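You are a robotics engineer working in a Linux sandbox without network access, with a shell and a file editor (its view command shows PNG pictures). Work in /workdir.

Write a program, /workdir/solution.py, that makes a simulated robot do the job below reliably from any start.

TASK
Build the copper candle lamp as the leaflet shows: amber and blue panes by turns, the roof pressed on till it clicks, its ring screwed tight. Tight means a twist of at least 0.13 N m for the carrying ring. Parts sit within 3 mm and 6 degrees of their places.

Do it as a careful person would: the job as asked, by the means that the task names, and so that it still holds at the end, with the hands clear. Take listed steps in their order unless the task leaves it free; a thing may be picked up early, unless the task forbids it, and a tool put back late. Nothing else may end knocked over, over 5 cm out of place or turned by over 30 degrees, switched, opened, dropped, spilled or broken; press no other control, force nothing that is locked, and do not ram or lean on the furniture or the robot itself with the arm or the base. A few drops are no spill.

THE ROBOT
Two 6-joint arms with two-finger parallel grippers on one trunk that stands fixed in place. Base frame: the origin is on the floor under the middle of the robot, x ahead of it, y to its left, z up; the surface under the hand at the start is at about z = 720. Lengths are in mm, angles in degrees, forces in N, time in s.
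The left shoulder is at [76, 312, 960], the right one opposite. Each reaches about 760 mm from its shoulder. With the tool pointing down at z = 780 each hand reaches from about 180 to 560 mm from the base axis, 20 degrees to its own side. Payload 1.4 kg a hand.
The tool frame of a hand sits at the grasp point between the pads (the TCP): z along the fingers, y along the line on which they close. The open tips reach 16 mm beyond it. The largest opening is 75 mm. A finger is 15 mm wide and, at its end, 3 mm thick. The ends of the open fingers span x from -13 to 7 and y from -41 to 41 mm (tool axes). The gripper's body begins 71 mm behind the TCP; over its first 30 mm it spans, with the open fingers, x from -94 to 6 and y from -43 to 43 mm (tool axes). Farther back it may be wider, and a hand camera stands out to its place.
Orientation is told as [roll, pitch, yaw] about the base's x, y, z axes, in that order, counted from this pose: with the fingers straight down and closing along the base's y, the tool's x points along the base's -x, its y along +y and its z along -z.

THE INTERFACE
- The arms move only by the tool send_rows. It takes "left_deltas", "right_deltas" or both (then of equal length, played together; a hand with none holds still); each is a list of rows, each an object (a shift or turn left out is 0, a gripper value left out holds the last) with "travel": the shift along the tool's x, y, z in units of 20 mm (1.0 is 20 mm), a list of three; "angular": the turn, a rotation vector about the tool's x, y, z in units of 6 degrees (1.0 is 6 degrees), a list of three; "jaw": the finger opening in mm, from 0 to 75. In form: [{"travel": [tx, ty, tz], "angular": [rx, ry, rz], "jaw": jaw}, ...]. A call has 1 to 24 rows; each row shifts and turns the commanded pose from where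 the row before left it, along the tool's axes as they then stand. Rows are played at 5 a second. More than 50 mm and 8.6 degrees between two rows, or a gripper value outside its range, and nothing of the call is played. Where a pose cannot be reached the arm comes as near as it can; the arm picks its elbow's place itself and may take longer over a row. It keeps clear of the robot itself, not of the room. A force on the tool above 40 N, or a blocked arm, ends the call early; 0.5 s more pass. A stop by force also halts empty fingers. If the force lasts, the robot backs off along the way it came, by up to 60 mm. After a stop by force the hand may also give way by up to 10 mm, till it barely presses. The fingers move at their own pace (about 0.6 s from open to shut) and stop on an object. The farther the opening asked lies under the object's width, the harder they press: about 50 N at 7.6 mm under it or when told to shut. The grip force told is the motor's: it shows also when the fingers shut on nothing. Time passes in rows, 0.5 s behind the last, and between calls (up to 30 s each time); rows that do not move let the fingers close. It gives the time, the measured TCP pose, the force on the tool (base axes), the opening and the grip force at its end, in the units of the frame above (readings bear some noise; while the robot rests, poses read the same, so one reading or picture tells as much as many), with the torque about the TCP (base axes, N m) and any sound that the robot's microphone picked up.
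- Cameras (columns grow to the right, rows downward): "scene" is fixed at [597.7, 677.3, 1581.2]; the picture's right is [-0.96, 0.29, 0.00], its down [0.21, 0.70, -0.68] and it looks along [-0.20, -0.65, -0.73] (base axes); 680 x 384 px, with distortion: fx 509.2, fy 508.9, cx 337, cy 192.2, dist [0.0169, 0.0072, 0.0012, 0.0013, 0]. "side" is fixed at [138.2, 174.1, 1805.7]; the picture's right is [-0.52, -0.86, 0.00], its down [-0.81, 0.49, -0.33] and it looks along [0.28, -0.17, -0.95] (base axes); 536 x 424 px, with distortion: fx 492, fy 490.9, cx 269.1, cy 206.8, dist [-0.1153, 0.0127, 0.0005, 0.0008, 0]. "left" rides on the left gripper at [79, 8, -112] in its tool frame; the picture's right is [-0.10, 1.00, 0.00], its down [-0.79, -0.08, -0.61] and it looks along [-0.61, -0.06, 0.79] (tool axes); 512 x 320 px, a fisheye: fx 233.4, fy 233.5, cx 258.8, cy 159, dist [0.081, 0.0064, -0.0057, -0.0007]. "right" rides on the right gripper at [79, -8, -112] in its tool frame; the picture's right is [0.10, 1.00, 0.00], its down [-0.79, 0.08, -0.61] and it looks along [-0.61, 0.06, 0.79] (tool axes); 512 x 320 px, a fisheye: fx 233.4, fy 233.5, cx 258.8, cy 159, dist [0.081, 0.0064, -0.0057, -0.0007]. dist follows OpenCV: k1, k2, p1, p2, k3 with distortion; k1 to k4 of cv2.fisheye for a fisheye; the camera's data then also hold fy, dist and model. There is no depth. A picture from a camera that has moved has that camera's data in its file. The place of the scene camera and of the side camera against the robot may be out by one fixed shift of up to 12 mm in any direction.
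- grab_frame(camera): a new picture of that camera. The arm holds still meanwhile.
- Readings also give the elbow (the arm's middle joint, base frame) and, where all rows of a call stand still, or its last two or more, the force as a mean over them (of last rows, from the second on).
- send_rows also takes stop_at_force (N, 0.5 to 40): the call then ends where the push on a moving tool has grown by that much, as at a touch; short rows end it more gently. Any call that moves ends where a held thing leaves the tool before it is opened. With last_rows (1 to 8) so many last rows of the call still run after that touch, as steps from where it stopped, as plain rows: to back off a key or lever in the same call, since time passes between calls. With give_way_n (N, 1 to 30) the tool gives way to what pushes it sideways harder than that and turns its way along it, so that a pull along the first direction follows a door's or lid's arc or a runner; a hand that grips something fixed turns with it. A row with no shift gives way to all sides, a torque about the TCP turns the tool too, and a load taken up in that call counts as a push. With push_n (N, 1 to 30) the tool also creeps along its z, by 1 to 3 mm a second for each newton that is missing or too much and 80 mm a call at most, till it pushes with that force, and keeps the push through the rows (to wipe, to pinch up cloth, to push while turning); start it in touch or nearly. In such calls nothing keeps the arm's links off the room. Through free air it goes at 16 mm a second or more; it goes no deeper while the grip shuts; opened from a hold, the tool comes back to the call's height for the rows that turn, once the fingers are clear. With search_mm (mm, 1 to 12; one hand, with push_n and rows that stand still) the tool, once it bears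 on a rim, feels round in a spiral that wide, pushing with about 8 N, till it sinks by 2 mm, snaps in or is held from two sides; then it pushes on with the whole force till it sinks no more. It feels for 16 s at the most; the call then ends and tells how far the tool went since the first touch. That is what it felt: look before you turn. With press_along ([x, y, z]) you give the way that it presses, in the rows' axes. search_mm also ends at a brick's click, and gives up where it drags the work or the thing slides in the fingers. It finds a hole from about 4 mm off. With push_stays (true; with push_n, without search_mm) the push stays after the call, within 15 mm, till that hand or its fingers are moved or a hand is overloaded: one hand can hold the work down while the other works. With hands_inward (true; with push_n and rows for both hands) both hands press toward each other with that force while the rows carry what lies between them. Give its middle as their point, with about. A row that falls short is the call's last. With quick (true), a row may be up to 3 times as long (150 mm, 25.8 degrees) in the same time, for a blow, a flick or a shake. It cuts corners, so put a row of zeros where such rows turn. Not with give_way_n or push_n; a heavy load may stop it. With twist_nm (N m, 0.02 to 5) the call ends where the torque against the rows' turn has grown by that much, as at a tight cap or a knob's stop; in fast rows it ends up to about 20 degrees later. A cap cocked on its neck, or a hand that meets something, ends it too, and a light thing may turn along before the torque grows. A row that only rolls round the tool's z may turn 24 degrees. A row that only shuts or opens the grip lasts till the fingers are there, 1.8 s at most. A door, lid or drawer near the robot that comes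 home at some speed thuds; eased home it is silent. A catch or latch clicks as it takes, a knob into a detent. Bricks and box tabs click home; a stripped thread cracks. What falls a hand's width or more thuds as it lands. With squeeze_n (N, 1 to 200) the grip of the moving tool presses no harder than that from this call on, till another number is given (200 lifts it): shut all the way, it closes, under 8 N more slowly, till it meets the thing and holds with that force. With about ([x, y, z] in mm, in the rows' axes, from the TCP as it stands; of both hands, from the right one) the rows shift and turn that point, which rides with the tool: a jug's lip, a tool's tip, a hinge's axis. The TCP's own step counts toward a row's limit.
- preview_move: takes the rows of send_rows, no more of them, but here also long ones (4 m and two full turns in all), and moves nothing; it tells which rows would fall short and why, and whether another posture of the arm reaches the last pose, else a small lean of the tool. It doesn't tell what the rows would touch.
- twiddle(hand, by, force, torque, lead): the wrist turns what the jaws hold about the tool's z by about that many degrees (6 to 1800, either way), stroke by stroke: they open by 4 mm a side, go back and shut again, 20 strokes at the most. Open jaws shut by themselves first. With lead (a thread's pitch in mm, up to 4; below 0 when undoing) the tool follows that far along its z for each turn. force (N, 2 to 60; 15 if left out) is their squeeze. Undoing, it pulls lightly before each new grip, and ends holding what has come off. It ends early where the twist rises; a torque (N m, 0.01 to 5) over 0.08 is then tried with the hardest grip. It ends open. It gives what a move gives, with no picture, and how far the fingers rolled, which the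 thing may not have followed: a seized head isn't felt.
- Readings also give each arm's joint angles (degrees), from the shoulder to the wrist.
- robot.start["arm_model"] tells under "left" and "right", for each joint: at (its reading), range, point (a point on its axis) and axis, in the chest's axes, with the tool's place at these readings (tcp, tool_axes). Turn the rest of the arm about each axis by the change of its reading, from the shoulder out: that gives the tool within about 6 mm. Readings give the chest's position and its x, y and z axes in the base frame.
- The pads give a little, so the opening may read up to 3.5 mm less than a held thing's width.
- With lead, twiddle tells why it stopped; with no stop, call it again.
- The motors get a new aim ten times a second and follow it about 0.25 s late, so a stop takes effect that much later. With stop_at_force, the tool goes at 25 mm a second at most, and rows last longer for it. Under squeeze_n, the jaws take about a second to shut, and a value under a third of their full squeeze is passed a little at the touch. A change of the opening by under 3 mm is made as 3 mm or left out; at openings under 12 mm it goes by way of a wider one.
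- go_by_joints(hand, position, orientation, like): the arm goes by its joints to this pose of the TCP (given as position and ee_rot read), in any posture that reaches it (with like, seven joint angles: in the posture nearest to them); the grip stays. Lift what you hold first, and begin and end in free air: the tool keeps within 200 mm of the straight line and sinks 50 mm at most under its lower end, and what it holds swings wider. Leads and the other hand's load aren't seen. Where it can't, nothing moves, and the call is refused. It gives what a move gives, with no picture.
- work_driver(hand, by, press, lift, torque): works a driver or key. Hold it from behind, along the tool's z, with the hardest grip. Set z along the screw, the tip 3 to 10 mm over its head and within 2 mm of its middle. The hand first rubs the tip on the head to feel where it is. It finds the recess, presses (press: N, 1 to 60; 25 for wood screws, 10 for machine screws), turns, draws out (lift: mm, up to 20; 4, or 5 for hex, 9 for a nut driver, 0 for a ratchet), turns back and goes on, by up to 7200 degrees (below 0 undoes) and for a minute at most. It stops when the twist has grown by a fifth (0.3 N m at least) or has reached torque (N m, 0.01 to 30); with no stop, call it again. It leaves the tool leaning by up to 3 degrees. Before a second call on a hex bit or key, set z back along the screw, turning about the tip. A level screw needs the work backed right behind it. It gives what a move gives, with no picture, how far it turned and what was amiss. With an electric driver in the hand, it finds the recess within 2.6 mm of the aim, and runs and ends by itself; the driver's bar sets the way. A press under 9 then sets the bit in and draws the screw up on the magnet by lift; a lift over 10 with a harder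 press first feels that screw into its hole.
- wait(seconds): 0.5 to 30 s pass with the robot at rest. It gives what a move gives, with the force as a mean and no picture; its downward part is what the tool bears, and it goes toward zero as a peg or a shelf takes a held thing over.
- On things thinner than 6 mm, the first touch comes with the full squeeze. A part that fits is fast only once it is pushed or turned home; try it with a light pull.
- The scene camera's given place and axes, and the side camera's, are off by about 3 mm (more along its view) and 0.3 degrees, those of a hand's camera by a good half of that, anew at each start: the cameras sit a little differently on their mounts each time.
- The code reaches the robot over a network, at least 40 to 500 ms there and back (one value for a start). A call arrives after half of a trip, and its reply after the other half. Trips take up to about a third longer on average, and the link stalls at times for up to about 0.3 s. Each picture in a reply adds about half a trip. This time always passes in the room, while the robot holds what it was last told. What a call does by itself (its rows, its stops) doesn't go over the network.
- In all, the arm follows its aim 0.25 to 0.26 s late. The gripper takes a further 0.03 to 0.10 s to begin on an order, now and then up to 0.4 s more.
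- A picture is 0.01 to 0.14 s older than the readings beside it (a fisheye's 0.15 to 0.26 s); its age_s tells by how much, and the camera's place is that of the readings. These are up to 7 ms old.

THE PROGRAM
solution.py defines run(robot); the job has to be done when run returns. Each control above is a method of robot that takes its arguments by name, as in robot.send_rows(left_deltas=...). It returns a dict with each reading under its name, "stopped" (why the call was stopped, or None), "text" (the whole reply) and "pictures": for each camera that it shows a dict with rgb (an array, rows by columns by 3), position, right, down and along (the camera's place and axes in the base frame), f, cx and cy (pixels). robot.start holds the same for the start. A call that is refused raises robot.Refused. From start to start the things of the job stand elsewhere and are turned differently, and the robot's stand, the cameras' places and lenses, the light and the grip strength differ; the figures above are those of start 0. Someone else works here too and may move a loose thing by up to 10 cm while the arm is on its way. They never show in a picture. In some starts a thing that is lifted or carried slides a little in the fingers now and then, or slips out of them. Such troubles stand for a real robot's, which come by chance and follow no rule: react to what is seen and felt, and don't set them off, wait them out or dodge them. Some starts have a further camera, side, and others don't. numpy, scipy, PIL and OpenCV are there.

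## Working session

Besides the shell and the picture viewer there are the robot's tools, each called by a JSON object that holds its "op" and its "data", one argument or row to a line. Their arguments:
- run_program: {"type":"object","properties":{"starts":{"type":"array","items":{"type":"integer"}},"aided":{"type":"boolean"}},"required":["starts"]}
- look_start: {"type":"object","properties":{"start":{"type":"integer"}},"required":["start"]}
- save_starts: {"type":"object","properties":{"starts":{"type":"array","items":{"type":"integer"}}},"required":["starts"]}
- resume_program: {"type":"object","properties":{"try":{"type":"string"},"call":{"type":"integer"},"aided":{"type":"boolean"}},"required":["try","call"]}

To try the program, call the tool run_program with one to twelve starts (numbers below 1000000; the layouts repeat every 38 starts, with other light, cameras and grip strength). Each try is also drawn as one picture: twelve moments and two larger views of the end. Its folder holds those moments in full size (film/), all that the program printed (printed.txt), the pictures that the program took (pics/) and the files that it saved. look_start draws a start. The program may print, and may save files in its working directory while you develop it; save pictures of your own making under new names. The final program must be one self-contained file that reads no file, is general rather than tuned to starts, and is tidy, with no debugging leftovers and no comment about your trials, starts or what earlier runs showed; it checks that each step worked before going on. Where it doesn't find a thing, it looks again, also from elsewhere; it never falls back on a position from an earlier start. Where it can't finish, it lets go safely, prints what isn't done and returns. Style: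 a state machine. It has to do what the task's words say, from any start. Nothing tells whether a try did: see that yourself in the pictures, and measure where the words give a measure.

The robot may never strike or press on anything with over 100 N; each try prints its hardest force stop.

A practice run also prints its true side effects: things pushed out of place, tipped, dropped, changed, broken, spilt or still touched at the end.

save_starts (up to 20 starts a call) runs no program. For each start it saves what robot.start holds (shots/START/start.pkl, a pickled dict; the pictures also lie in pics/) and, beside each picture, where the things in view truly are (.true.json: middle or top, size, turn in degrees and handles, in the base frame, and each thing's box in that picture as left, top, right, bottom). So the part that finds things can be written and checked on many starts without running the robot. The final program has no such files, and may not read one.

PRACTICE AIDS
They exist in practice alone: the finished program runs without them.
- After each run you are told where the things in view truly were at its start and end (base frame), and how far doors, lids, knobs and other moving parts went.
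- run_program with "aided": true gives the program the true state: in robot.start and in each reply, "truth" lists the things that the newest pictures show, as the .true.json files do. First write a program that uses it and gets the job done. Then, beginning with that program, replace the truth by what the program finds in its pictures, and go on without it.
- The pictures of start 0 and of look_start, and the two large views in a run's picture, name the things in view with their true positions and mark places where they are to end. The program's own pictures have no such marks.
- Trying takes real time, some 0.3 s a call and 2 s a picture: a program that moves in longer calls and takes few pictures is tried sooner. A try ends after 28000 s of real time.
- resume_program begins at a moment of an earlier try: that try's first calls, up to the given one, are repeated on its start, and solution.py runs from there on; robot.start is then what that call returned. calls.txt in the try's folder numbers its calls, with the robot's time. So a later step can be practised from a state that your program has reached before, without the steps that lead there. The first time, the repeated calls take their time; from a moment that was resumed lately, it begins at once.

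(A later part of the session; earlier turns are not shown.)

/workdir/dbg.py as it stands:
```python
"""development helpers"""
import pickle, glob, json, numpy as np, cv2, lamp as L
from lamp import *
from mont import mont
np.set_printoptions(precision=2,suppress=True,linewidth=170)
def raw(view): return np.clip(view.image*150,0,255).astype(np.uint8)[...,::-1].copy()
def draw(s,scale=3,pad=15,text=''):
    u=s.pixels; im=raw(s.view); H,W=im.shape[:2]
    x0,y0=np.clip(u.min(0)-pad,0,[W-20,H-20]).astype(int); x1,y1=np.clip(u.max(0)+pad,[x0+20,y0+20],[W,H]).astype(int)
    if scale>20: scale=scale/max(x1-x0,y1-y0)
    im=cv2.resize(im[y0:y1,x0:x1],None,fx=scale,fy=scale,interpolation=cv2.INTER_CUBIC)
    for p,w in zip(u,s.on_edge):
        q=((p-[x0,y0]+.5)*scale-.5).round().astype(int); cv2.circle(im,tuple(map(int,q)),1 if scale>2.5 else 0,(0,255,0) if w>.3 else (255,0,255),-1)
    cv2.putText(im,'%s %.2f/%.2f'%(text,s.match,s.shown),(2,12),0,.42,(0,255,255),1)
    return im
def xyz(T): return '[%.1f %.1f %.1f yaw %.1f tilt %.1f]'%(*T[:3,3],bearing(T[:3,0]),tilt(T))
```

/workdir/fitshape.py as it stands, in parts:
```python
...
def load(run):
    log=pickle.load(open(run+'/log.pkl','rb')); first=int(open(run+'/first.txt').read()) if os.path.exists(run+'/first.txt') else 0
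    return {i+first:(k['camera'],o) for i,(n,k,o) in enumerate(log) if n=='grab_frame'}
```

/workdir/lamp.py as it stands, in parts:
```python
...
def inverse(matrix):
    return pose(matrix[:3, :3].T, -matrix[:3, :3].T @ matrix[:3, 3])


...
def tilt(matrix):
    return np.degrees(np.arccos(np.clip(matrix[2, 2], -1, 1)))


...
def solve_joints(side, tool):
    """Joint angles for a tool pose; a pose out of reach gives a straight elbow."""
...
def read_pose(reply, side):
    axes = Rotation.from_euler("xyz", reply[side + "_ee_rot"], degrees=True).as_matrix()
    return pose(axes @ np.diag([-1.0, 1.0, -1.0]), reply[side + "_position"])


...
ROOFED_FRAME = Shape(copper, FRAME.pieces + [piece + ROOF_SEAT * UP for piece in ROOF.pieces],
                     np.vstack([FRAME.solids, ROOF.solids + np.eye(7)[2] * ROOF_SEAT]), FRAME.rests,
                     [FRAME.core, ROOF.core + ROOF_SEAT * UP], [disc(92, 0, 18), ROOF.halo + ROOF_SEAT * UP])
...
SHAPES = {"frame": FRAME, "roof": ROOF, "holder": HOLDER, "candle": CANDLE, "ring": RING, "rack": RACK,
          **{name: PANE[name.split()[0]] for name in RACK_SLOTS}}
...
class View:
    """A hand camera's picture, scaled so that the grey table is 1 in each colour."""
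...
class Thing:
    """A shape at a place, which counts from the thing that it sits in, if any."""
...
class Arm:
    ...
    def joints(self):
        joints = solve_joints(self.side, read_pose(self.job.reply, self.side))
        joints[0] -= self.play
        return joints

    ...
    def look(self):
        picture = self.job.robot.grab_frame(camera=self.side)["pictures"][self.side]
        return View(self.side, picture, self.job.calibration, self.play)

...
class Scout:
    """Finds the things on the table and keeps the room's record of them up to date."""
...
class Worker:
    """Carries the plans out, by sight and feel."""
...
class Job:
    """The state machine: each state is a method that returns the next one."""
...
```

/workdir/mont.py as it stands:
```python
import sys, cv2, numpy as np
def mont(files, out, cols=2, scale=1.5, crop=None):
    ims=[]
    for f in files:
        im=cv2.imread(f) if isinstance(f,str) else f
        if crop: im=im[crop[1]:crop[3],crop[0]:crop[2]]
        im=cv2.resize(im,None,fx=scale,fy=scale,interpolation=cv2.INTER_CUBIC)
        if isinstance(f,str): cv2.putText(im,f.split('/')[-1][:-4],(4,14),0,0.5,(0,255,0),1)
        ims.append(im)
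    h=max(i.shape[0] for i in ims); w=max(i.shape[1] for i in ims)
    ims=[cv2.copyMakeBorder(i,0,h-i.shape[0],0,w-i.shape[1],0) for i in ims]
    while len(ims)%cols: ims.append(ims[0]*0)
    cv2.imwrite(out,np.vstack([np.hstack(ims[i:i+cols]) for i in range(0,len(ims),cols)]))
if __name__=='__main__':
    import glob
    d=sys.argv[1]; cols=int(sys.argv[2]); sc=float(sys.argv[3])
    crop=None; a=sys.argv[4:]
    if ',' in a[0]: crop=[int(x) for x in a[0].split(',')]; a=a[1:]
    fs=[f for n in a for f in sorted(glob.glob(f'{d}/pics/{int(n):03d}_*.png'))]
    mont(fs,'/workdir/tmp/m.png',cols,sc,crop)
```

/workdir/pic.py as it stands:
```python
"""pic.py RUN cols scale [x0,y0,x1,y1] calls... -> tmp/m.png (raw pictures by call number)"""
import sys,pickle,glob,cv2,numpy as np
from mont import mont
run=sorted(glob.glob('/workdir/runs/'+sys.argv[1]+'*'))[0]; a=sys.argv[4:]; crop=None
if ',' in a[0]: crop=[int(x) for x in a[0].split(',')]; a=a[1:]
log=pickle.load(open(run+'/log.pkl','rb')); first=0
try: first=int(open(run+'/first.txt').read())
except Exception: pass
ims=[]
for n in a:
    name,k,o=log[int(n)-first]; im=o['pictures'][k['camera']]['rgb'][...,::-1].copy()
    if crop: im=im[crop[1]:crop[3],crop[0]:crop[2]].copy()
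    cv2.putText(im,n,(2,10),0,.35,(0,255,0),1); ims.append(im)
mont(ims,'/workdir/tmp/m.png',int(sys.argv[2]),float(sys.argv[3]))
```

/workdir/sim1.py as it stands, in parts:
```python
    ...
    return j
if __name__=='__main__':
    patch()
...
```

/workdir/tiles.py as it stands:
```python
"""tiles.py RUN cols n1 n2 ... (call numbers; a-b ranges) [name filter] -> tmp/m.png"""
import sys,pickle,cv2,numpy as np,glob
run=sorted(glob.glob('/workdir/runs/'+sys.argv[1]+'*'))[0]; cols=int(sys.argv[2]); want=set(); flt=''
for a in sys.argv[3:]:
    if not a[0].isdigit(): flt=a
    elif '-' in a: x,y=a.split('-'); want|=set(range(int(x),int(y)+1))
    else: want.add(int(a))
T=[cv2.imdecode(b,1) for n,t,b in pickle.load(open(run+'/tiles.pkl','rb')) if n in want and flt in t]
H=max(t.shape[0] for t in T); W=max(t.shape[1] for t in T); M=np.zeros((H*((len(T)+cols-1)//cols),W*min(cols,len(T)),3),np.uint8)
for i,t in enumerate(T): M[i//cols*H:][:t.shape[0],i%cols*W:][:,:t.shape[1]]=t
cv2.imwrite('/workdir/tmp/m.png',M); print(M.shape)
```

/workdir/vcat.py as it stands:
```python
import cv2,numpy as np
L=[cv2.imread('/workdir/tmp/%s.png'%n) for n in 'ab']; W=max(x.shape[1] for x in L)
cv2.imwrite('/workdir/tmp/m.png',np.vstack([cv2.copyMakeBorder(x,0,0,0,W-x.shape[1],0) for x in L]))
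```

View /workdir/tmp/m.png

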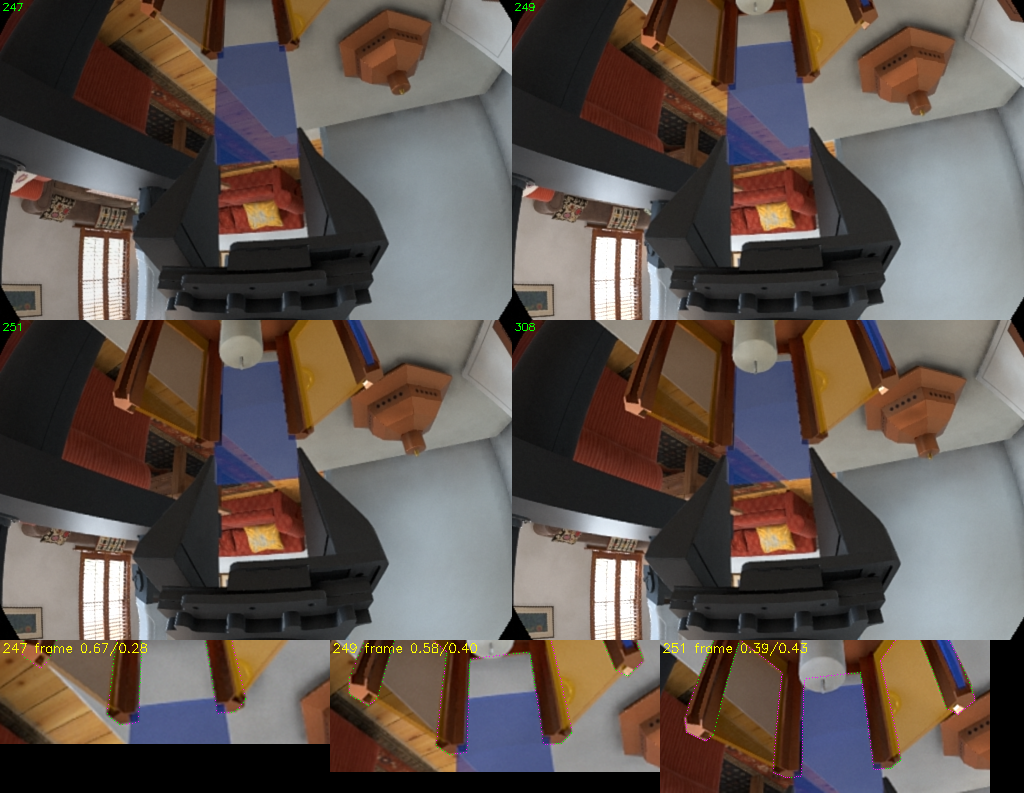

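```bash
cd /workdir && r(){ awk -F'[][]' -v a=$2 -v b=$3 '$2>=a && $2<=b' runs/$1/log.txt | cut -c1-${4:-200}; }; echo 'r(){ awk -F'"'"'[][]'"'"' -v a=$2 -v b=$3 '"'"'$2>=a && $2<=b'"'"' /workdir/runs/$1/log.txt | grep -E "${4:-.}" | cut -c1-${5:-200}; }' > fn.sh; r 030_start3 82 100; r 030_start3 326 360 | grep -v "see held"; r 030_start3 488 506
```

```text
[82]   see candle 0.61/0.90 [311.1 145.4 720.8 yaw 0.9 tilt 0.2] [313.0, 132.0, 750.0] y-118.0 t0
[84]   see candle 0.55/0.86 [312.2 147.1 720.9 yaw -0.3 tilt 0.3] [313.0, 132.0, 750.0] y-118.0 t0
[86]   see candle 0.50/0.92 [310.0 144.3 720.8 yaw -5.1 tilt 0.1] [313.0, 132.0, 750.0] y-118.0 t0
[88]   see candle 0.38/0.77 [307.8 146.2 720.4 yaw -3.9 tilt 0.0] [313.0, 132.0, 750.0] y-118.0 t0
[88] Setback: the candle is not where it was
[88] STATE recover ['candle'] candle right 0.99 meet=False spot=None t=155
[90]   jaws left 51 -> 51.2 N 0.0
[91]   jaws right 54 -> 54.0 N 0.0
[98] cand candle 3 [(0.27, 0.49, 312, 142, 0), (0.06, 0.4, 292, 143, 90), (0.05, 0.45, 306, 137, 89)]
[100] cand candle 4 [(0.31, 0.52, 309, 143, 0), (0.08, 0.4, 292, 143, 90), (0.05, 0.45, 306, 137, 89)]
[100] STATE choose ['candle'] candle right 0.99 meet=False spot=None t=173
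[100] STATE pick ['candle'] candle left 0.99 meet=False spot=None t=173
[327] STATE put_in ['roof'] roof right 0.95 meet=False spot=None t=470
[331]   see frame 0.84/0.37 [385.7 63.6 720.9 yaw 55.1 tilt 0.4] [388.0, 49.0, 780.0] y112.0 t0
[331]   rel [-8.3 -0.6 140.4 yaw 59.4 tilt 0.4] F [-0.9, -0.6, 0.4] lag [-0.5 -2.4  0.1] true [-4. -8.] z139.0 t1 ft0
[333]   see frame 0.88/0.31 [385.9 63.5 721.0 yaw 55.1 tilt 0.3] [388.0, 49.0, 780.0] y112.0 t0
[333]   rel [-1.5 0.1 130.3 yaw 59.7 tilt 0.5] F [-2.2, -2.6, -3.8] lag [-0.2 -1.4  0.6] true [ 0. -2.] z128.0 t2 ft0
[335]   see frame 0.91/0.24 [386.3 63.9 721.1 yaw 57.1 tilt 0.3] [388.0, 49.0, 780.0] y112.0 t0
[335]   rel [-2.6 0.9 124.2 yaw 58.0 tilt 0.4] F [-1.6, -2.7, -1.3] lag [-1.  -2.2 -0.4] true [ 0. -2.] z121.0 t2 ft0
[337]   see frame 0.90/0.22 [385.4 63.0 719.9 yaw 53.4 tilt 0.2] [388.0, 49.0, 780.0] y112.0 t0
[337]   rel [0.4 -0.8 125.9 yaw 62.2 tilt 0.2] F [-1.0, -0.1, -1.3] lag [-0.8 -2.4  0. ] true [ 1. -1.] z121.0 t2 ft0
[338]   press (5,) {'search_mm': 4} [3.1, 4.7, 2.2] None ['the right tool went since the first touch: [-5.0, 3.7, -2.6]']
[339]   see frame 0.93/0.24 [385.6 63.7 720.8 yaw 54.7 tilt 0.3] [388.0, 49.0, 780.0] y112.0 t0
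[339]   rel [3.8 5.1 120.5 yaw 65.8 tilt 0.4] F [3.1, 4.7, 2.2] lag [0. 0. 0.] true [-1.  6.] z117.0 t1 ft0
[339] Setback: the roof does not go over the posts
[339] STATE recover ['roof'] roof right 0.95 meet=False spot=None t=504
[341]   jaws left 75 -> 74.5 N 0.0
[343] STATE put_in ['roof'] roof right 0.95 meet=False spot=None t=510
[347]   see frame 0.84/0.35 [385.1 61.6 720.1 yaw 55.0 tilt 0.3] [387.0, 49.0, 780.0] y112.0 t0
[347]   rel [-4.2 -0.9 138.2 yaw 60.8 tilt 1.2] F [1.7, 2.1, -2.2] lag [-1.2 -1.5 -1.1] true [-1. -3.] z134.0 t2 ft0
[349]   see frame 0.81/0.34 [385.1 61.7 720.0 yaw 55.1 tilt 0.3] [387.0, 49.0, 780.0] y112.0 t0
[349]   rel [-1.1 -0.7 136.5 yaw 59.9 tilt 0.3] F [-0.2, 0.3, -0.2] lag [-1.4 -1.4  1.2] true [ 1. -2.] z133.0 t1 ft0
[351]   see frame 0.93/0.20 [385.1 61.7 720.0 yaw 55.0 tilt 0.3] [387.0, 49.0, 780.0] y112.0 t0
[351]   rel [-2.0 1.3 123.8 yaw 60.5 tilt 0.5] F [-0.9, -0.2, -0.8] lag [-1.5 -1.3  2.1] true [ 0. -2.] z121.0 t2 ft0
[353]   see frame 0.93/0.20 [385.2 61.7 720.0 yaw 55.0 tilt 0.3] [387.0, 49.0, 780.0] y112.0 t0
[353]   rel [-0.5 0.9 122.7 yaw 60.2 tilt 0.3] F [-2.4, -1.7, -0.9] lag [-1.9 -0.8  1.3] true [ 1. -1.] z119.0 t1 ft0
[354]   press (5,) {'search_mm': 4} [1.0, -4.5, 6.7] None ['the right tool went since the first touch: [-1.8, -2.4, -0.7]']
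[355]   see frame 0.92/0.18 [385.4 60.6 720.0 yaw 55.2 tilt 0.2] [388.0, 48.0, 780.0] y114.0 t0
[355]   rel [1.3 2.4 114.0 yaw 59.7 tilt 2.2] F [1.0, -4.5, 6.7] lag [0. 0. 0.] true [-2.  0.] z110.0 t2 ft0
[488]   see frame 0.92/0.42 [383.5 54.7 721.2 yaw -124.6 tilt 0.3] [386.0, 46.0, 780.0] y114.0 t0
[488]   stroke left 90 tight False ring [0.0 0.0 195.8 yaw 26.1 tilt 0.0] frame [383.5 54.7 721.2 yaw -124.6 tilt 0.3] true [386.0, 46.0, 941.0] y-101.0 t0 [386.0, 46.0, 780.0] y114.0 t0
[488] STATE screw [] ring right 0.67 meet=True spot=None t=758
[489]   jaws left 57 -> 57.1 N 0.0
[491]   see frame 0.89/0.45 [384.2 54.7 722.9 yaw -123.9 tilt 0.1] [386.0, 46.0, 780.0] y114.0 t0
[493]   see frame 0.92/0.48 [383.2 54.7 722.8 yaw -124.0 tilt 0.1] [386.0, 46.0, 780.0] y114.0 t0
[495]   jaws left 0 -> 35.9 N 34.8
[496]   twist (90, 5) gone 89.3 [-3.8, 3.3, 3.6] [0.01, -0.07, 0.04]
[497]   jaws left 57 -> 56.9 N 0.1
[499]   see frame 0.93/0.44 [383.6 54.5 721.2 yaw 175.5 tilt 0.2] [386.0, 46.0, 780.0] y114.0 t0
[499]   stroke left 90 tight False ring [0.0 0.0 195.4 yaw -6.0 tilt 0.0] frame [383.6 54.5 721.2 yaw 175.5 tilt 0.2] true [386.0, 46.0, 941.0] y169.0 t0 [386.0, 46.0, 780.0] y114.0 t0
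[499] STATE screw [] ring right 0.67 meet=True spot=None t=775
[500]   jaws left 26 -> 26.5 N 3.2
[501]   STOP stopped in row 4 (left hand): the held thing left the tool; the commanded pose is now the measured one
[501] Setback: the left arm was stopped on its way
[501] STATE recover [] ring right 0.67 meet=True spot=None t=779
[503]   jaws left 38 -> 37.8 N 0.0
[505]   jaws right 47 -> 47.0 N 0.0
[505] STATE choose [] ring right 0.67 meet=True spot=None t=784
[505] STATE screw [] ring right 0.67 meet=True spot=None t=784
[506]   jaws left 26 -> 25.8 N 0.1
```

```bash
cd /workdir && . ./fn.sh; r 030_start8 328 375 "rel|press|Setb"; r 030_start8 526 590 "rel|press|Setb|STATE|see ring|jaws"; python - <<'E'
import pickle,numpy as np
log=pickle.load(open('/workdir/runs/030_start8/log.pkl','rb'))
for i in list(range(339,358))+list(range(540,556)):
    n,k,o=log[i]
    if n=='send_rows': print(i,o['right_position'],o['right_force'],o['right_opening'],o.get('heard'),[ (t['name'][:9],t['foot_top_z'][0],t['tilt']) for t in o.get('truth',[]) if 'roof' in t['name']])
E
```

```text
[334]   rel [-6.4 -1.7 125.8 yaw -2.6 tilt 1.8] F [-0.1, -0.2, -0.6] lag [-1.9 -1.2 -2.6] true [-2. -3.] z125.0 t1 ft0
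[336]   rel [-0.1 0.5 127.4 yaw 1.7 tilt 0.9] F [1.7, 1.7, -0.9] lag [-1.9 -1.8 -5.3] true [ 0. -1.] z128.0 t0 ft0
[338]   rel [0.6 0.4 126.8 yaw 1.4 tilt 0.9] F [-2.2, -2.5, -2.3] lag [-1.6 -1.9 -3.2] true [ 1. -1.] z128.0 t1 ft0
[339]   press (5,) {'search_mm': 4} [-1.9, -2.6, 2.6] None ['the right tool went since the first touch: [-3.0, -1.6, -8.0]']
[340]   rel [1.4 2.6 110.1 yaw -2.3 tilt 2.0] F [-1.9, -2.6, 2.6] lag [0. 0. 0.] true [0. 1.] z112.0 t0 ft0
[357] Setback: the roof does not click
[365]   rel [2.7 -0.3 141.8 yaw 1.3 tilt 1.7] F [1.1, 1.9, -0.7] lag [-1.3 -0.9  0. ] true [3. 0.] z138.0 t2 ft0
[367]   rel [-3.5 -0.1 127.2 yaw 0.2 tilt 0.9] F [2.5, 1.7, -1.2] lag [-0.6 -1.3 -1.7] true [-1. -4.] z126.0 t1 ft0
[369]   rel [-1.7 -0.7 129.5 yaw -0.5 tilt 0.4] F [2.6, 1.7, -2.1] lag [-0.9 -1.1 -2.4] true [ 0. -3.] z129.0 t1 ft0
[371]   rel [0.3 -0.4 127.2 yaw 0.8 tilt 0.6] F [1.4, 0.9, -1.8] lag [-0.9 -1.3 -0.9] true [ 0. -2.] z127.0 t1 ft0
[372]   press (5,) {'search_mm': 4} [-1.5, -1.7, 2.0] None ['the right tool went since the first touch: [-2.6, -0.7, -8.7]']
[373]   rel [1.6 1.9 111.1 yaw 0.8 tilt 1.1] F [-1.5, -1.7, 2.0] lag [0. 0. 0.] true [0. 1.] z111.0 t1 ft0
[526] Setback: the roof does not click
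[526] STATE recover ['roof'] roof right 1.00 meet=False spot=None t=812
[528]   jaws left 75 -> 74.4 N 0.0
[530] STATE put_in ['roof'] roof right 1.00 meet=False spot=None t=818
[534]   rel [7.3 -3.1 142.0 yaw -1.8 tilt 1.0] F [0.6, -0.9, 0.1] lag [ 0.6 -0.3 -0.3] true [6. 4.] z140.0 t2 ft0
[536]   rel [-0.8 -2.7 130.1 yaw 0.0 tilt 0.6] F [0.4, -0.8, -1.2] lag [ 1.5 -0.3  0.4] true [ 3. -1.] z129.0 t1 ft0
[538]   rel [-0.6 -1.3 129.4 yaw 0.4 tilt 0.3] F [1.1, 1.7, -2.1] lag [ 1.8 -1.5 -0.6] true [ 2. -1.] z128.0 t1 ft0
[540]   rel [0.8 1.4 124.4 yaw 1.7 tilt 0.3] F [0.6, 0.4, -0.3] lag [ 1.1 -0.4 -1. ] true [0. 1.] z124.0 t1 ft0
[542]   rel [0.9 1.1 124.0 yaw 0.6 tilt 0.4] F [0.6, 0.1, -1.2] lag [ 0.8 -0.1 -0.5] true [0. 0.] z125.0 t1 ft0
[544]   rel [0.8 0.1 124.6 yaw 0.4 tilt 0.3] F [0.4, 0.4, -2.0] lag [1.  0.3 0.2] true [1. 0.] z125.0 t1 ft0
[545]   press (5,) {'search_mm': 4} [-4.1, 2.8, 8.6] None ['the right tool went since the first touch: [3.3, 1.2, -2.3]']
[546]   rel [0.6 0.1 109.3 yaw 1.7 tilt 1.4] F [-4.1, 2.8, 8.6] lag [0. 0. 0.] true [0. 0.] z112.0 t0 ft0
[551]   jaws right 36 -> 36.8 N 0.7
[552] STATE choose ['ring'] roof right 1.00 meet=False spot=None t=861
[552] STATE move_part ['ring'] ring left 0.03 meet=False spot=[383.2 -166.2 733.4 yaw 95.1 tilt 102.5] t=861
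[554]   jaws left 42 -> 42.4 N 0.1
[557]   see ring 0.71/0.49 [397.7 -80.9 732.4 yaw 94.7 tilt 102.5] [424.0, -71.0, 728.0] y96.0 t102
[559]   see ring 0.74/0.43 [398.6 -79.6 732.4 yaw 95.2 tilt 102.5] [424.0, -71.0, 728.0] y96.0 t102
[561]   see ring 0.83/0.29 [398.8 -79.0 733.4 yaw 94.0 tilt 102.5] [424.0, -71.0, 728.0] y96.0 t102
[562]   jaws left 0 -> 21.2 N 35.0
[567]   jaws left 31 -> 31.2 N 0.1
[568] STATE choose ['ring'] ring left 0.03 meet=False spot=[383.2 -166.2 733.4 yaw 95.1 tilt 102.5] t=895
[568] STATE pick ['ring'] ring right 0.68 meet=True spot=None t=895
[571]   jaws right 42 -> 41.6 N 0.1
[573]   see ring 0.64/0.98 [391.8 -150.8 733.3 yaw 93.6 tilt 102.5] [415.0, -143.0, 728.0] y98.0 t102
[575]   see ring 0.63/0.99 [391.7 -150.8 733.2 yaw 94.1 tilt 102.5] [415.0, -143.0, 728.0] y98.0 t102
[577]   see ring 0.69/0.99 [391.8 -150.9 733.2 yaw 94.9 tilt 102.5] [415.0, -143.0, 728.0] y98.0 t102
[579]   see ring 0.65/0.98 [392.0 -150.8 733.3 yaw 94.1 tilt 102.5] [415.0, -143.0, 728.0] y98.0 t102
[582]   see ring 0.68/1.00 [392.1 -152.9 733.0 yaw 99.4 tilt 102.5] [415.0, -143.0, 728.0] y98.0 t102
[584]   see ring 0.65/0.93 [392.3 -152.2 733.0 yaw 92.3 tilt 102.5] [415.0, -143.0, 728.0] y98.0 t102
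[586]   see ring 0.60/0.94 [392.4 -152.0 733.0 yaw 91.6 tilt 102.5] [415.0, -143.0, 728.0] y98.0 t102
[588]   jaws right 0 -> 0.0 N 40.3
[588] Setback: the ring is not where it was
[588] STATE recover ['ring'] ring right 0.68 meet=True spot=None t=916
[590]   jaws left 43 -> 43.2 N 0.0
339 [426.2, 55.3, 923.8] [-1.9, -2.6, 2.6] 26.4 None [('copper ro', 832.0, 0)]
341 [427.5, 53.7, 923.0] [-2.7, 0.0, 4.4] 26.4 None [('copper ro', 832.0, 0)]
342 [425.6, 55.3, 922.7] [-0.5, -1.6, 6.0] 26.4 None [('copper ro', 832.0, 0)]
343 [427.5, 54.0, 922.1] [-3.2, -1.6, 8.7] 26.4 None [('copper ro', 832.0, 0)]
344 [425.8, 55.3, 921.9] [-3.0, -1.5, 9.6] 26.4 None [('copper ro', 832.0, 0)]
345 [425.0, 55.9, 921.8] [-2.7, -3.0, 9.3] 26.4 None [('copper ro', 832.0, 0)]
346 [426.9, 54.1, 921.2] [-3.3, -1.6, 9.7] 26.4 None [('copper ro', 832.0, 0)]
347 [425.4, 56.0, 920.6] [-3.9, -2.6, 10.9] 26.4 None [('copper ro', 831.0, 1)]
348 [425.1, 55.9, 920.5] [-3.4, -2.8, 11.7] 26.4 None [('copper ro', 831.0, 0)]
349 [425.1, 55.6, 920.1] [-4.2, -3.2, 11.2] 26.4 None [('copper ro', 831.0, 0)]
350 [424.3, 55.5, 920.0] [-2.0, -0.4, 10.1] 26.4 None [('copper ro', 832.0, 0)]
351 [424.3, 55.7, 919.4] [-3.7, -3.2, 12.0] 26.4 None [('copper ro', 831.0, 0)]
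352 [424.4, 55.4, 919.1] [-2.7, -2.2, 11.5] 26.4 None [('copper ro', 831.0, 0)]
353 [424.0, 55.9, 918.9] [-3.2, -2.7, 12.2] 26.4 None [('copper ro', 831.0, 0)]
354 [423.8, 55.4, 918.7] [-1.2, -1.4, 13.0] 26.4 None [('copper ro', 831.0, 0)]
355 [423.8, 55.5, 918.3] [-2.3, -3.2, 13.8] 26.4 None [('copper ro', 831.0, 0)]
356 [425.1, 53.3, 917.2] [-4.5, -1.9, 12.0] 26.4 None [('copper ro', 831.0, 1)]
357 [428.4, 54.8, 926.0] [-1.1, 0.4, -2.9] 26.4 None [('copper ro', 833.0, 1)]
541 [396.4, 27.6, 933.0] [0.6, 0.1, -1.2] 26.4 None [('copper ro', 845.0, 1)]
543 [396.9, 27.5, 933.5] [0.4, 0.4, -2.0] 26.4 None [('copper ro', 845.0, 1)]
545 [402.8, 27.4, 914.2] [-4.1, 2.8, 8.6] 26.4 None [('copper ro', 832.0, 0)]
547 [401.9, 28.6, 913.8] [-1.2, -0.2, 11.4] 26.4 None [('copper ro', 832.0, 0)]
548 [401.9, 28.8, 912.6] [-1.5, -0.5, 19.0] 26.4 None [('copper ro', 832.0, 0)]
549 [400.3, 27.9, 908.0] [-3.0, -3.7, 24.3] 26.4 snap [('copper ro', 831.0, 0)]
550 [402.8, 27.2, 913.8] [-3.7, 1.8, 4.3] 26.4 None [('copper ro', 831.0, 0)]
551 [402.5, 24.2, 903.0] [0.3, 1.5, 1.8] 36.8 None [('copper ro', 831.0, 0)]
552 [401.1, 21.6, 909.9] [-0.9, 0.3, -3.0] 36.8 None [('copper ro', 831.0, 0)]
553 [286.3, -220.1, 1012.7] [1.3, 0.1, -1.3] 36.8 None [('copper ro', 831.0, 0)]
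554 [286.3, -220.1, 1012.8] [-1.1, 0.9, -1.1] 36.8 None [('copper ro', 831.0, 0)]
555 [286.5, -220.1, 1013.1] [-0.1, 0.6, -0.9] 36.8 None [('copper ro', 831.0, 0)]
```

```bash
cd /workdir && python - <<'E'
from dbg import *
for run,idx in (('030_start8',(339,348,356,545,549)),('030_start3',(354,)),('030_start14',(327,))):
  log=pickle.load(open('/workdir/runs/%s/log.pkl'%run,'rb'))
  for i in idx:
    n,k,o=log[i]; T=read_pose(o,'right')
    print(run,i,o['right_ee_rot'],'lean %.0f'%(180-tilt(T)),solve_joints('right',T).round(0),o['right_force'])
  if run!='030_start8':
    for i in range(idx[0]+1,idx[0]+12):
      n,k,o=log[i]; print('   ',i,o['right_position'],o['right_force'],o.get('heard'))
E
. ./fn.sh; r 030_start14 438 456 "" 230
```

```text
030_start8 339 [1.7, -51.8, 35.8] lean 52 [ 46.  22. 105.   2.  -6.   6.] [-1.9, -2.6, 2.6]
030_start8 348 [2.0, -55.9, 35.4] lean 56 [ 46.  20. 111.  -7.  -7.   6.] [-3.4, -2.8, 11.7]
030_start8 356 [2.9, -60.7, 34.0] lean 61 [ 46.  20. 117. -17.  -8.   6.] [-4.5, -1.9, 12.0]
030_start8 545 [-162.7, -86.6, -155.3] lean 93 [ 45.  31. 145. -90.  -3.  -1.] [-4.1, 2.8, 8.6]
030_start8 549 [-156.9, -87.0, -161.5] lean 93 [ 45.  32. 145. -91.  -4.  -1.] [-3.0, -3.7, 24.3]
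030_start3 354 [0.7, -52.0, 40.3] lean 52 [ 48.  16. 118.  -6.  -5.   5.] [1.0, -4.5, 6.7]
[438]   jaws left 57 -> 57.1 N 0.0
[440]   see frame 0.94/0.34 [394.1 65.7 721.5 yaw -125.5 tilt 0.1] [390.0, 57.0, 780.0] y-67.0 t0
[442]   see frame 0.82/0.42 [393.8 65.7 721.3 yaw -125.6 tilt 0.2] [390.0, 57.0, 780.0] y-67.0 t0
[444]   jaws left 0 -> 36.0 N 35.4
[445]   twist (90, 5) gone 89.2 [-4.2, 2.3, 3.8] [-0.11, 0.02, 0.06]
[446]   jaws left 57 -> 57.1 N 0.0
[448]   see frame 0.91/0.41 [392.9 64.0 720.9 yaw -126.2 tilt 0.1] [390.0, 56.0, 780.0] y-67.0 t0
[448]   stroke left 90 tight False ring [0.0 0.0 195.6 yaw -61.0 tilt 0.0] frame [392.9 64.0 720.9 yaw -126.2 tilt 0.1] true [390.0, 56.0, 942.0] y174.0 t0 [390.0, 56.0, 780.0] y-67.0 t0
[448] STATE screw [] ring right 0.67 meet=True spot=None t=776
[449]   jaws left 26 -> 26.1 N 0.4
[451]   see frame 0.94/0.33 [394.1 65.5 721.4 yaw -125.5 tilt 0.2] [390.0, 56.0, 780.0] y-67.0 t0
[451] Setback: the ring is not turned as it was
[451] STATE recover [] ring right 0.67 meet=True spot=None t=783
[453]   jaws left 38 -> 38.0 N 0.0
[455]   jaws right 47 -> 47.0 N 0.0
[455] STATE choose [] ring right 0.67 meet=True spot=None t=790
[455] STATE screw [] ring right 0.67 meet=True spot=None t=790
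[456]   jaws left 26 -> 26.1 N 0.0Traceback (most recent call last):
  File "<stdin>", line 9, in <module>
KeyError: 'right_position'
```

```bash
cd /workdir && . ./fn.sh; r 030_start14 456 482 "Setb|stroke|jaws" 230; python pic.py 030_start14 3 1.6 150,0,360,200 448 451 458 460 477 480;  r 030_start8 150 168 "rel|Setb" 230
```

```text
[456]   jaws left 26 -> 26.1 N 0.0
[462]   jaws left 0 -> 5.5 N 33.5
[464]   jaws left 26 -> 25.5 N 0.1
[466]   stroke left 105 tight False ring [0.0 0.0 195.4 yaw -141.6 tilt 0.0] frame [394.2 65.6 720.8 yaw -125.6 tilt 0.3] true [390.0, 56.0, 941.0] y90.0 t0 [390.0, 56.0, 780.0] y-67.0 t0
[467]   jaws left 57 -> 57.4 N 0.0
[473]   jaws left 0 -> 36.0 N 35.3
[475]   jaws left 57 -> 57.1 N 0.1
[477]   stroke left 105 tight False ring [0.0 0.0 195.5 yaw 112.3 tilt 0.0] frame [394.2 65.9 720.8 yaw -125.7 tilt 0.1] true [390.0, 56.0, 941.0] y-14.0 t0 [390.0, 56.0, 780.0] y-67.0 t0
[478]   jaws left 26 -> 26.1 N 0.0
[480] Setback: the ring is not turned as it was
[482]   jaws left 38 -> 37.7 N 0.0
[157]   rel [44.9 27.3 130.1 yaw 30.6 tilt 1.8] F [2.2, -1.3, -0.6] lag [1.2 2.3 1.3] true [ 3. 53.] z131.0 t0 ft0
[159]   rel [44.6 28.5 125.3 yaw 30.0 tilt 0.8] F [3.4, -0.3, 0.3] lag [-0.3  2.   1.9] true [ 3. 55.] z126.0 t1 ft0
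[161]   rel [46.1 27.0 124.2 yaw 29.8 tilt 0.1] F [-2.6, 0.4, -2.4] lag [-0.1  1.9  1.9] true [ 4. 56.] z125.0 t2 ft0
[163]   rel [46.2 26.7 112.8 yaw 29.8 tilt 0.2] F [-2.8, -0.1, -0.5] lag [0.1 1.8 2.7] true [ 5. 56.] z113.0 t2 ft0
[165]   rel [44.0 25.5 84.4 yaw 30.0 tilt 0.7] F [-0.4, -2.2, 2.4] lag [-0.5 -0.6  5.6] true [ 5. 55.] z85.0 t1 ft0
[167]   rel [42.8 24.8 50.2 yaw 30.0 tilt 1.3] F [-0.6, -2.5, 1.4] lag [-0.4 -2.5  5.9] true [ 5. 54.] z50.0 t1 ft0
[167] Setback: the amber pane 1 does not run down its grooves
```

View /workdir/tmp/m.png

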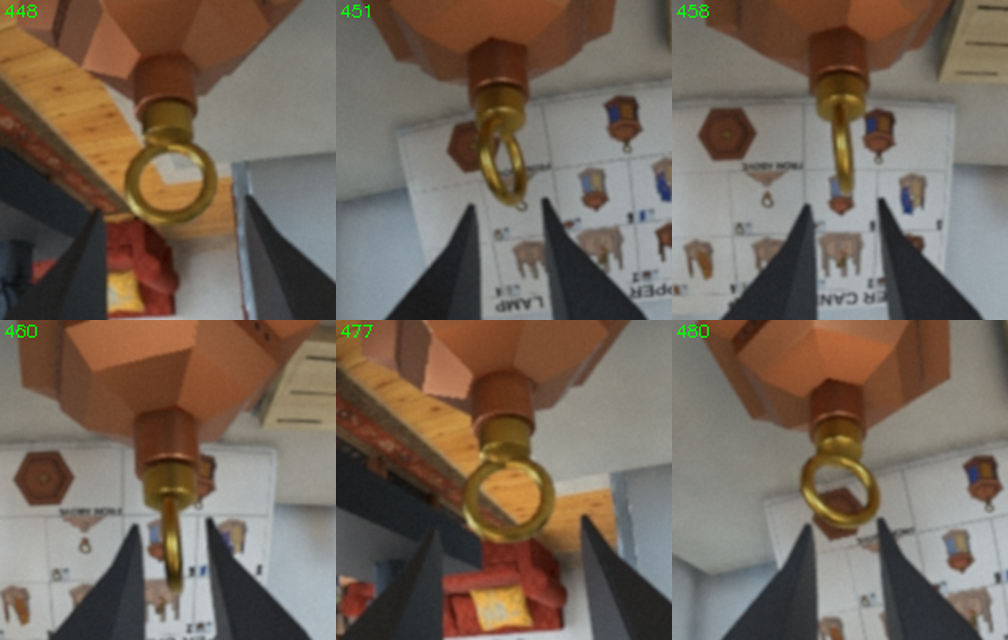

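```bash
cd /workdir && for s in 1 3 8 14; do echo $s $(grep -E "STATE choose \['(amber pane [23]|blue|roof)" runs/030_start$s/log.txt | cut -d']' -f1 | tr -d '['); done; python pic.py 030_start14 3 0.66 $(grep -E "STATE choose \['(amber pane [23]|blue|roof)" runs/030_start14/log.txt | cut -d']' -f1 | tr -d '['); cp tmp/m.png tmp/a.png;  python pic.py 030_start3 3 0.66 $(grep -E "STATE choose \['(amber pane [23]|blue|roof)" runs/030_start3/log.txt | cut -d']' -f1 | tr -d '['); cp tmp/m.png tmp/b.png; python vcat.py
```

```text
1 132 172 199 226 420
3 181 206 231 260 283 314
8 185 208 237 264 289 316
14 150 177 210 237 260 304
```

View /workdir/tmp/m.png

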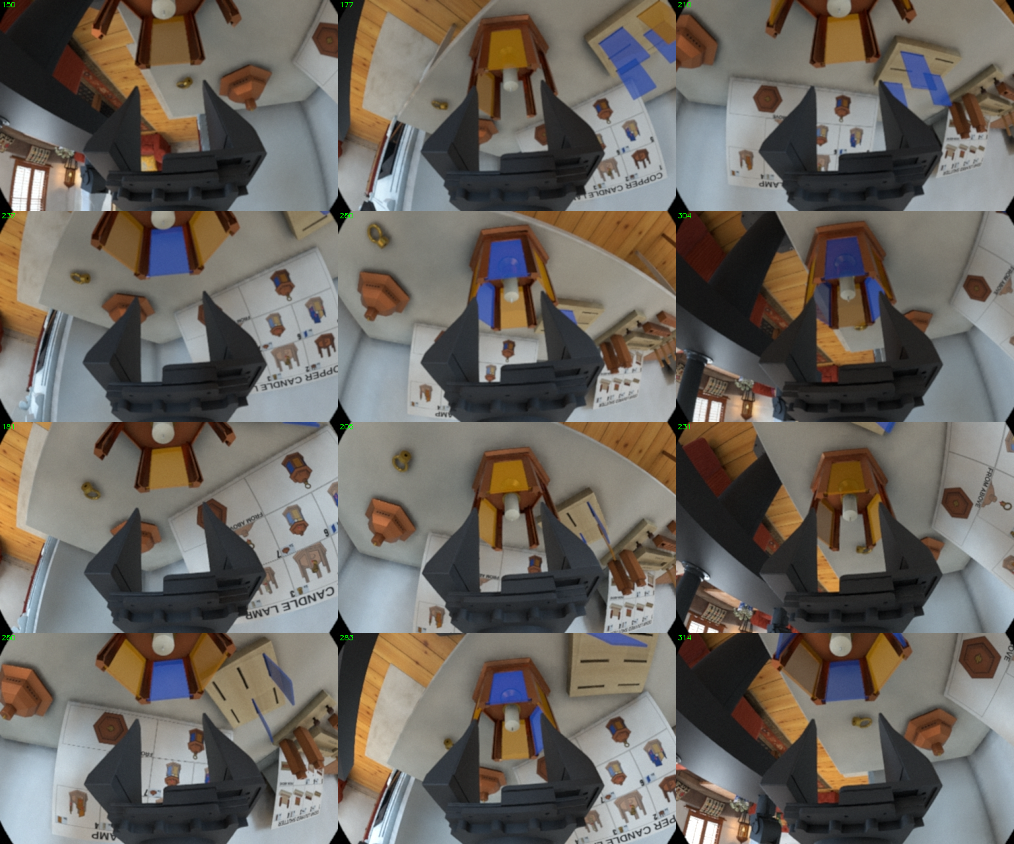

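```bash
cd /workdir && cp lamp.py tmp/lamp_030.py && cat > replay.py <<'E'
"""replay.py RUN : replays a logged run through the code it ran with and stores each sight() case -> runs/RUN/cases.pkl"""
import sys,os,copy,builtins
from dbg import *
class Refused(Exception): pass
class Replay:
    Refused=Refused
    def __init__(s,run): s.log=pickle.load(open(f'/workdir/runs/{run}/log.pkl','rb')); s.start=s.log[0][2]; s.n=0
    def __getattr__(s,name):
        def call(**k):
            s.n+=1
            if s.n>=len(s.log) or s.log[s.n][0]!=name: raise EOFError(s.n)
            return s.log[s.n][2]
        return call
def key(shape):
    for k,v in {**SHAPES,'roofed':ROOFED_FRAME}.items():
        if v is shape: return k
if __name__=='__main__':
    run=sys.argv[1]; r=Replay(run); j=Job(r); cases=[]; L.print=lambda *a: None
    def rec(kind,view,name,**k):
        cases.append(dict(kind=kind,n=r.n,name=name,side=view.side,joints=view.joints.copy(),state=j.calibration.state.copy(),
            things={k:(key(t.shape),t.pose,next((p for p,q in j.things.items() if q is t.parent),None)) for k,t in j.things.items()},
            held={s:(a.held_name,a.held.pose,a.pose) for s,a in j.arms.items() if a.held},**k))
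    g=Scout.sight
    def sight(s,view,name,turned=0): rec('sight',view,name,turned=turned); return g(s,view,name,turned)
    Scout.sight=sight
    fp=Worker.fit_pane
    def fit_pane(w,arm,seat):
        name=arm.held_name; fp(w,arm,seat); n=r.n; r.n-=1; rec('seated',arm.look(),name)
    Worker.fit_pane=fit_pane
    try: j.run()
    except (EOFError,KeyError) as e: print('ended',repr(e))
    pickle.dump(cases,open(f'/workdir/runs/{run}/cases.pkl','wb')); print(run,r.n,len(cases))
E
cat > cases.py <<'E'
from dbg import *
from replay import Replay
def cases(run,kind=None):
    r=Replay(run); j=Job(r); S={**SHAPES,'roofed':ROOFED_FRAME}
    for c in pickle.load(open(f'/workdir/runs/{run}/cases.pkl','rb')):
        if kind and c['kind']!=kind: continue
        j.calibration.state=c['state']; j.things.clear()
        for k,(sh,T,par) in c['things'].items(): j.things[k]=Thing(S[sh],T)
        for k,(sh,T,par) in c['things'].items():
            if par: j.things[k].parent=j.things[par]; j.things[k].place=inverse(c['things'][par][1])@T
        for s,a in j.arms.items():
            a.held=Thing(SHAPES[c['held'][s][0]],c['held'][s][1]) if s in c['held'] else None
        v=View(c['side'],r.log[c['n']][2]['pictures'][c['side']],j.calibration); v.joints=c['joints']
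        yield j,v,c
E
(python replay.py 030_start1; python replay.py 030_start3) & (python replay.py 030_start8; python replay.py 030_start14); wait; python tiles.py 030_start3 4 82-88 candle; cp tmp/m.png tmp/a.png; python pic.py 030_start3 2 1 86 88; cp tmp/m.png tmp/b.png; python vcat.py
```

```text
ended KeyError(<lamp.Shape object at 0x7feec973d150>)
030_start1 420 109
030_start8 780 206
030_start3 565 167
030_start14 545 161
(330, 800, 3)
```

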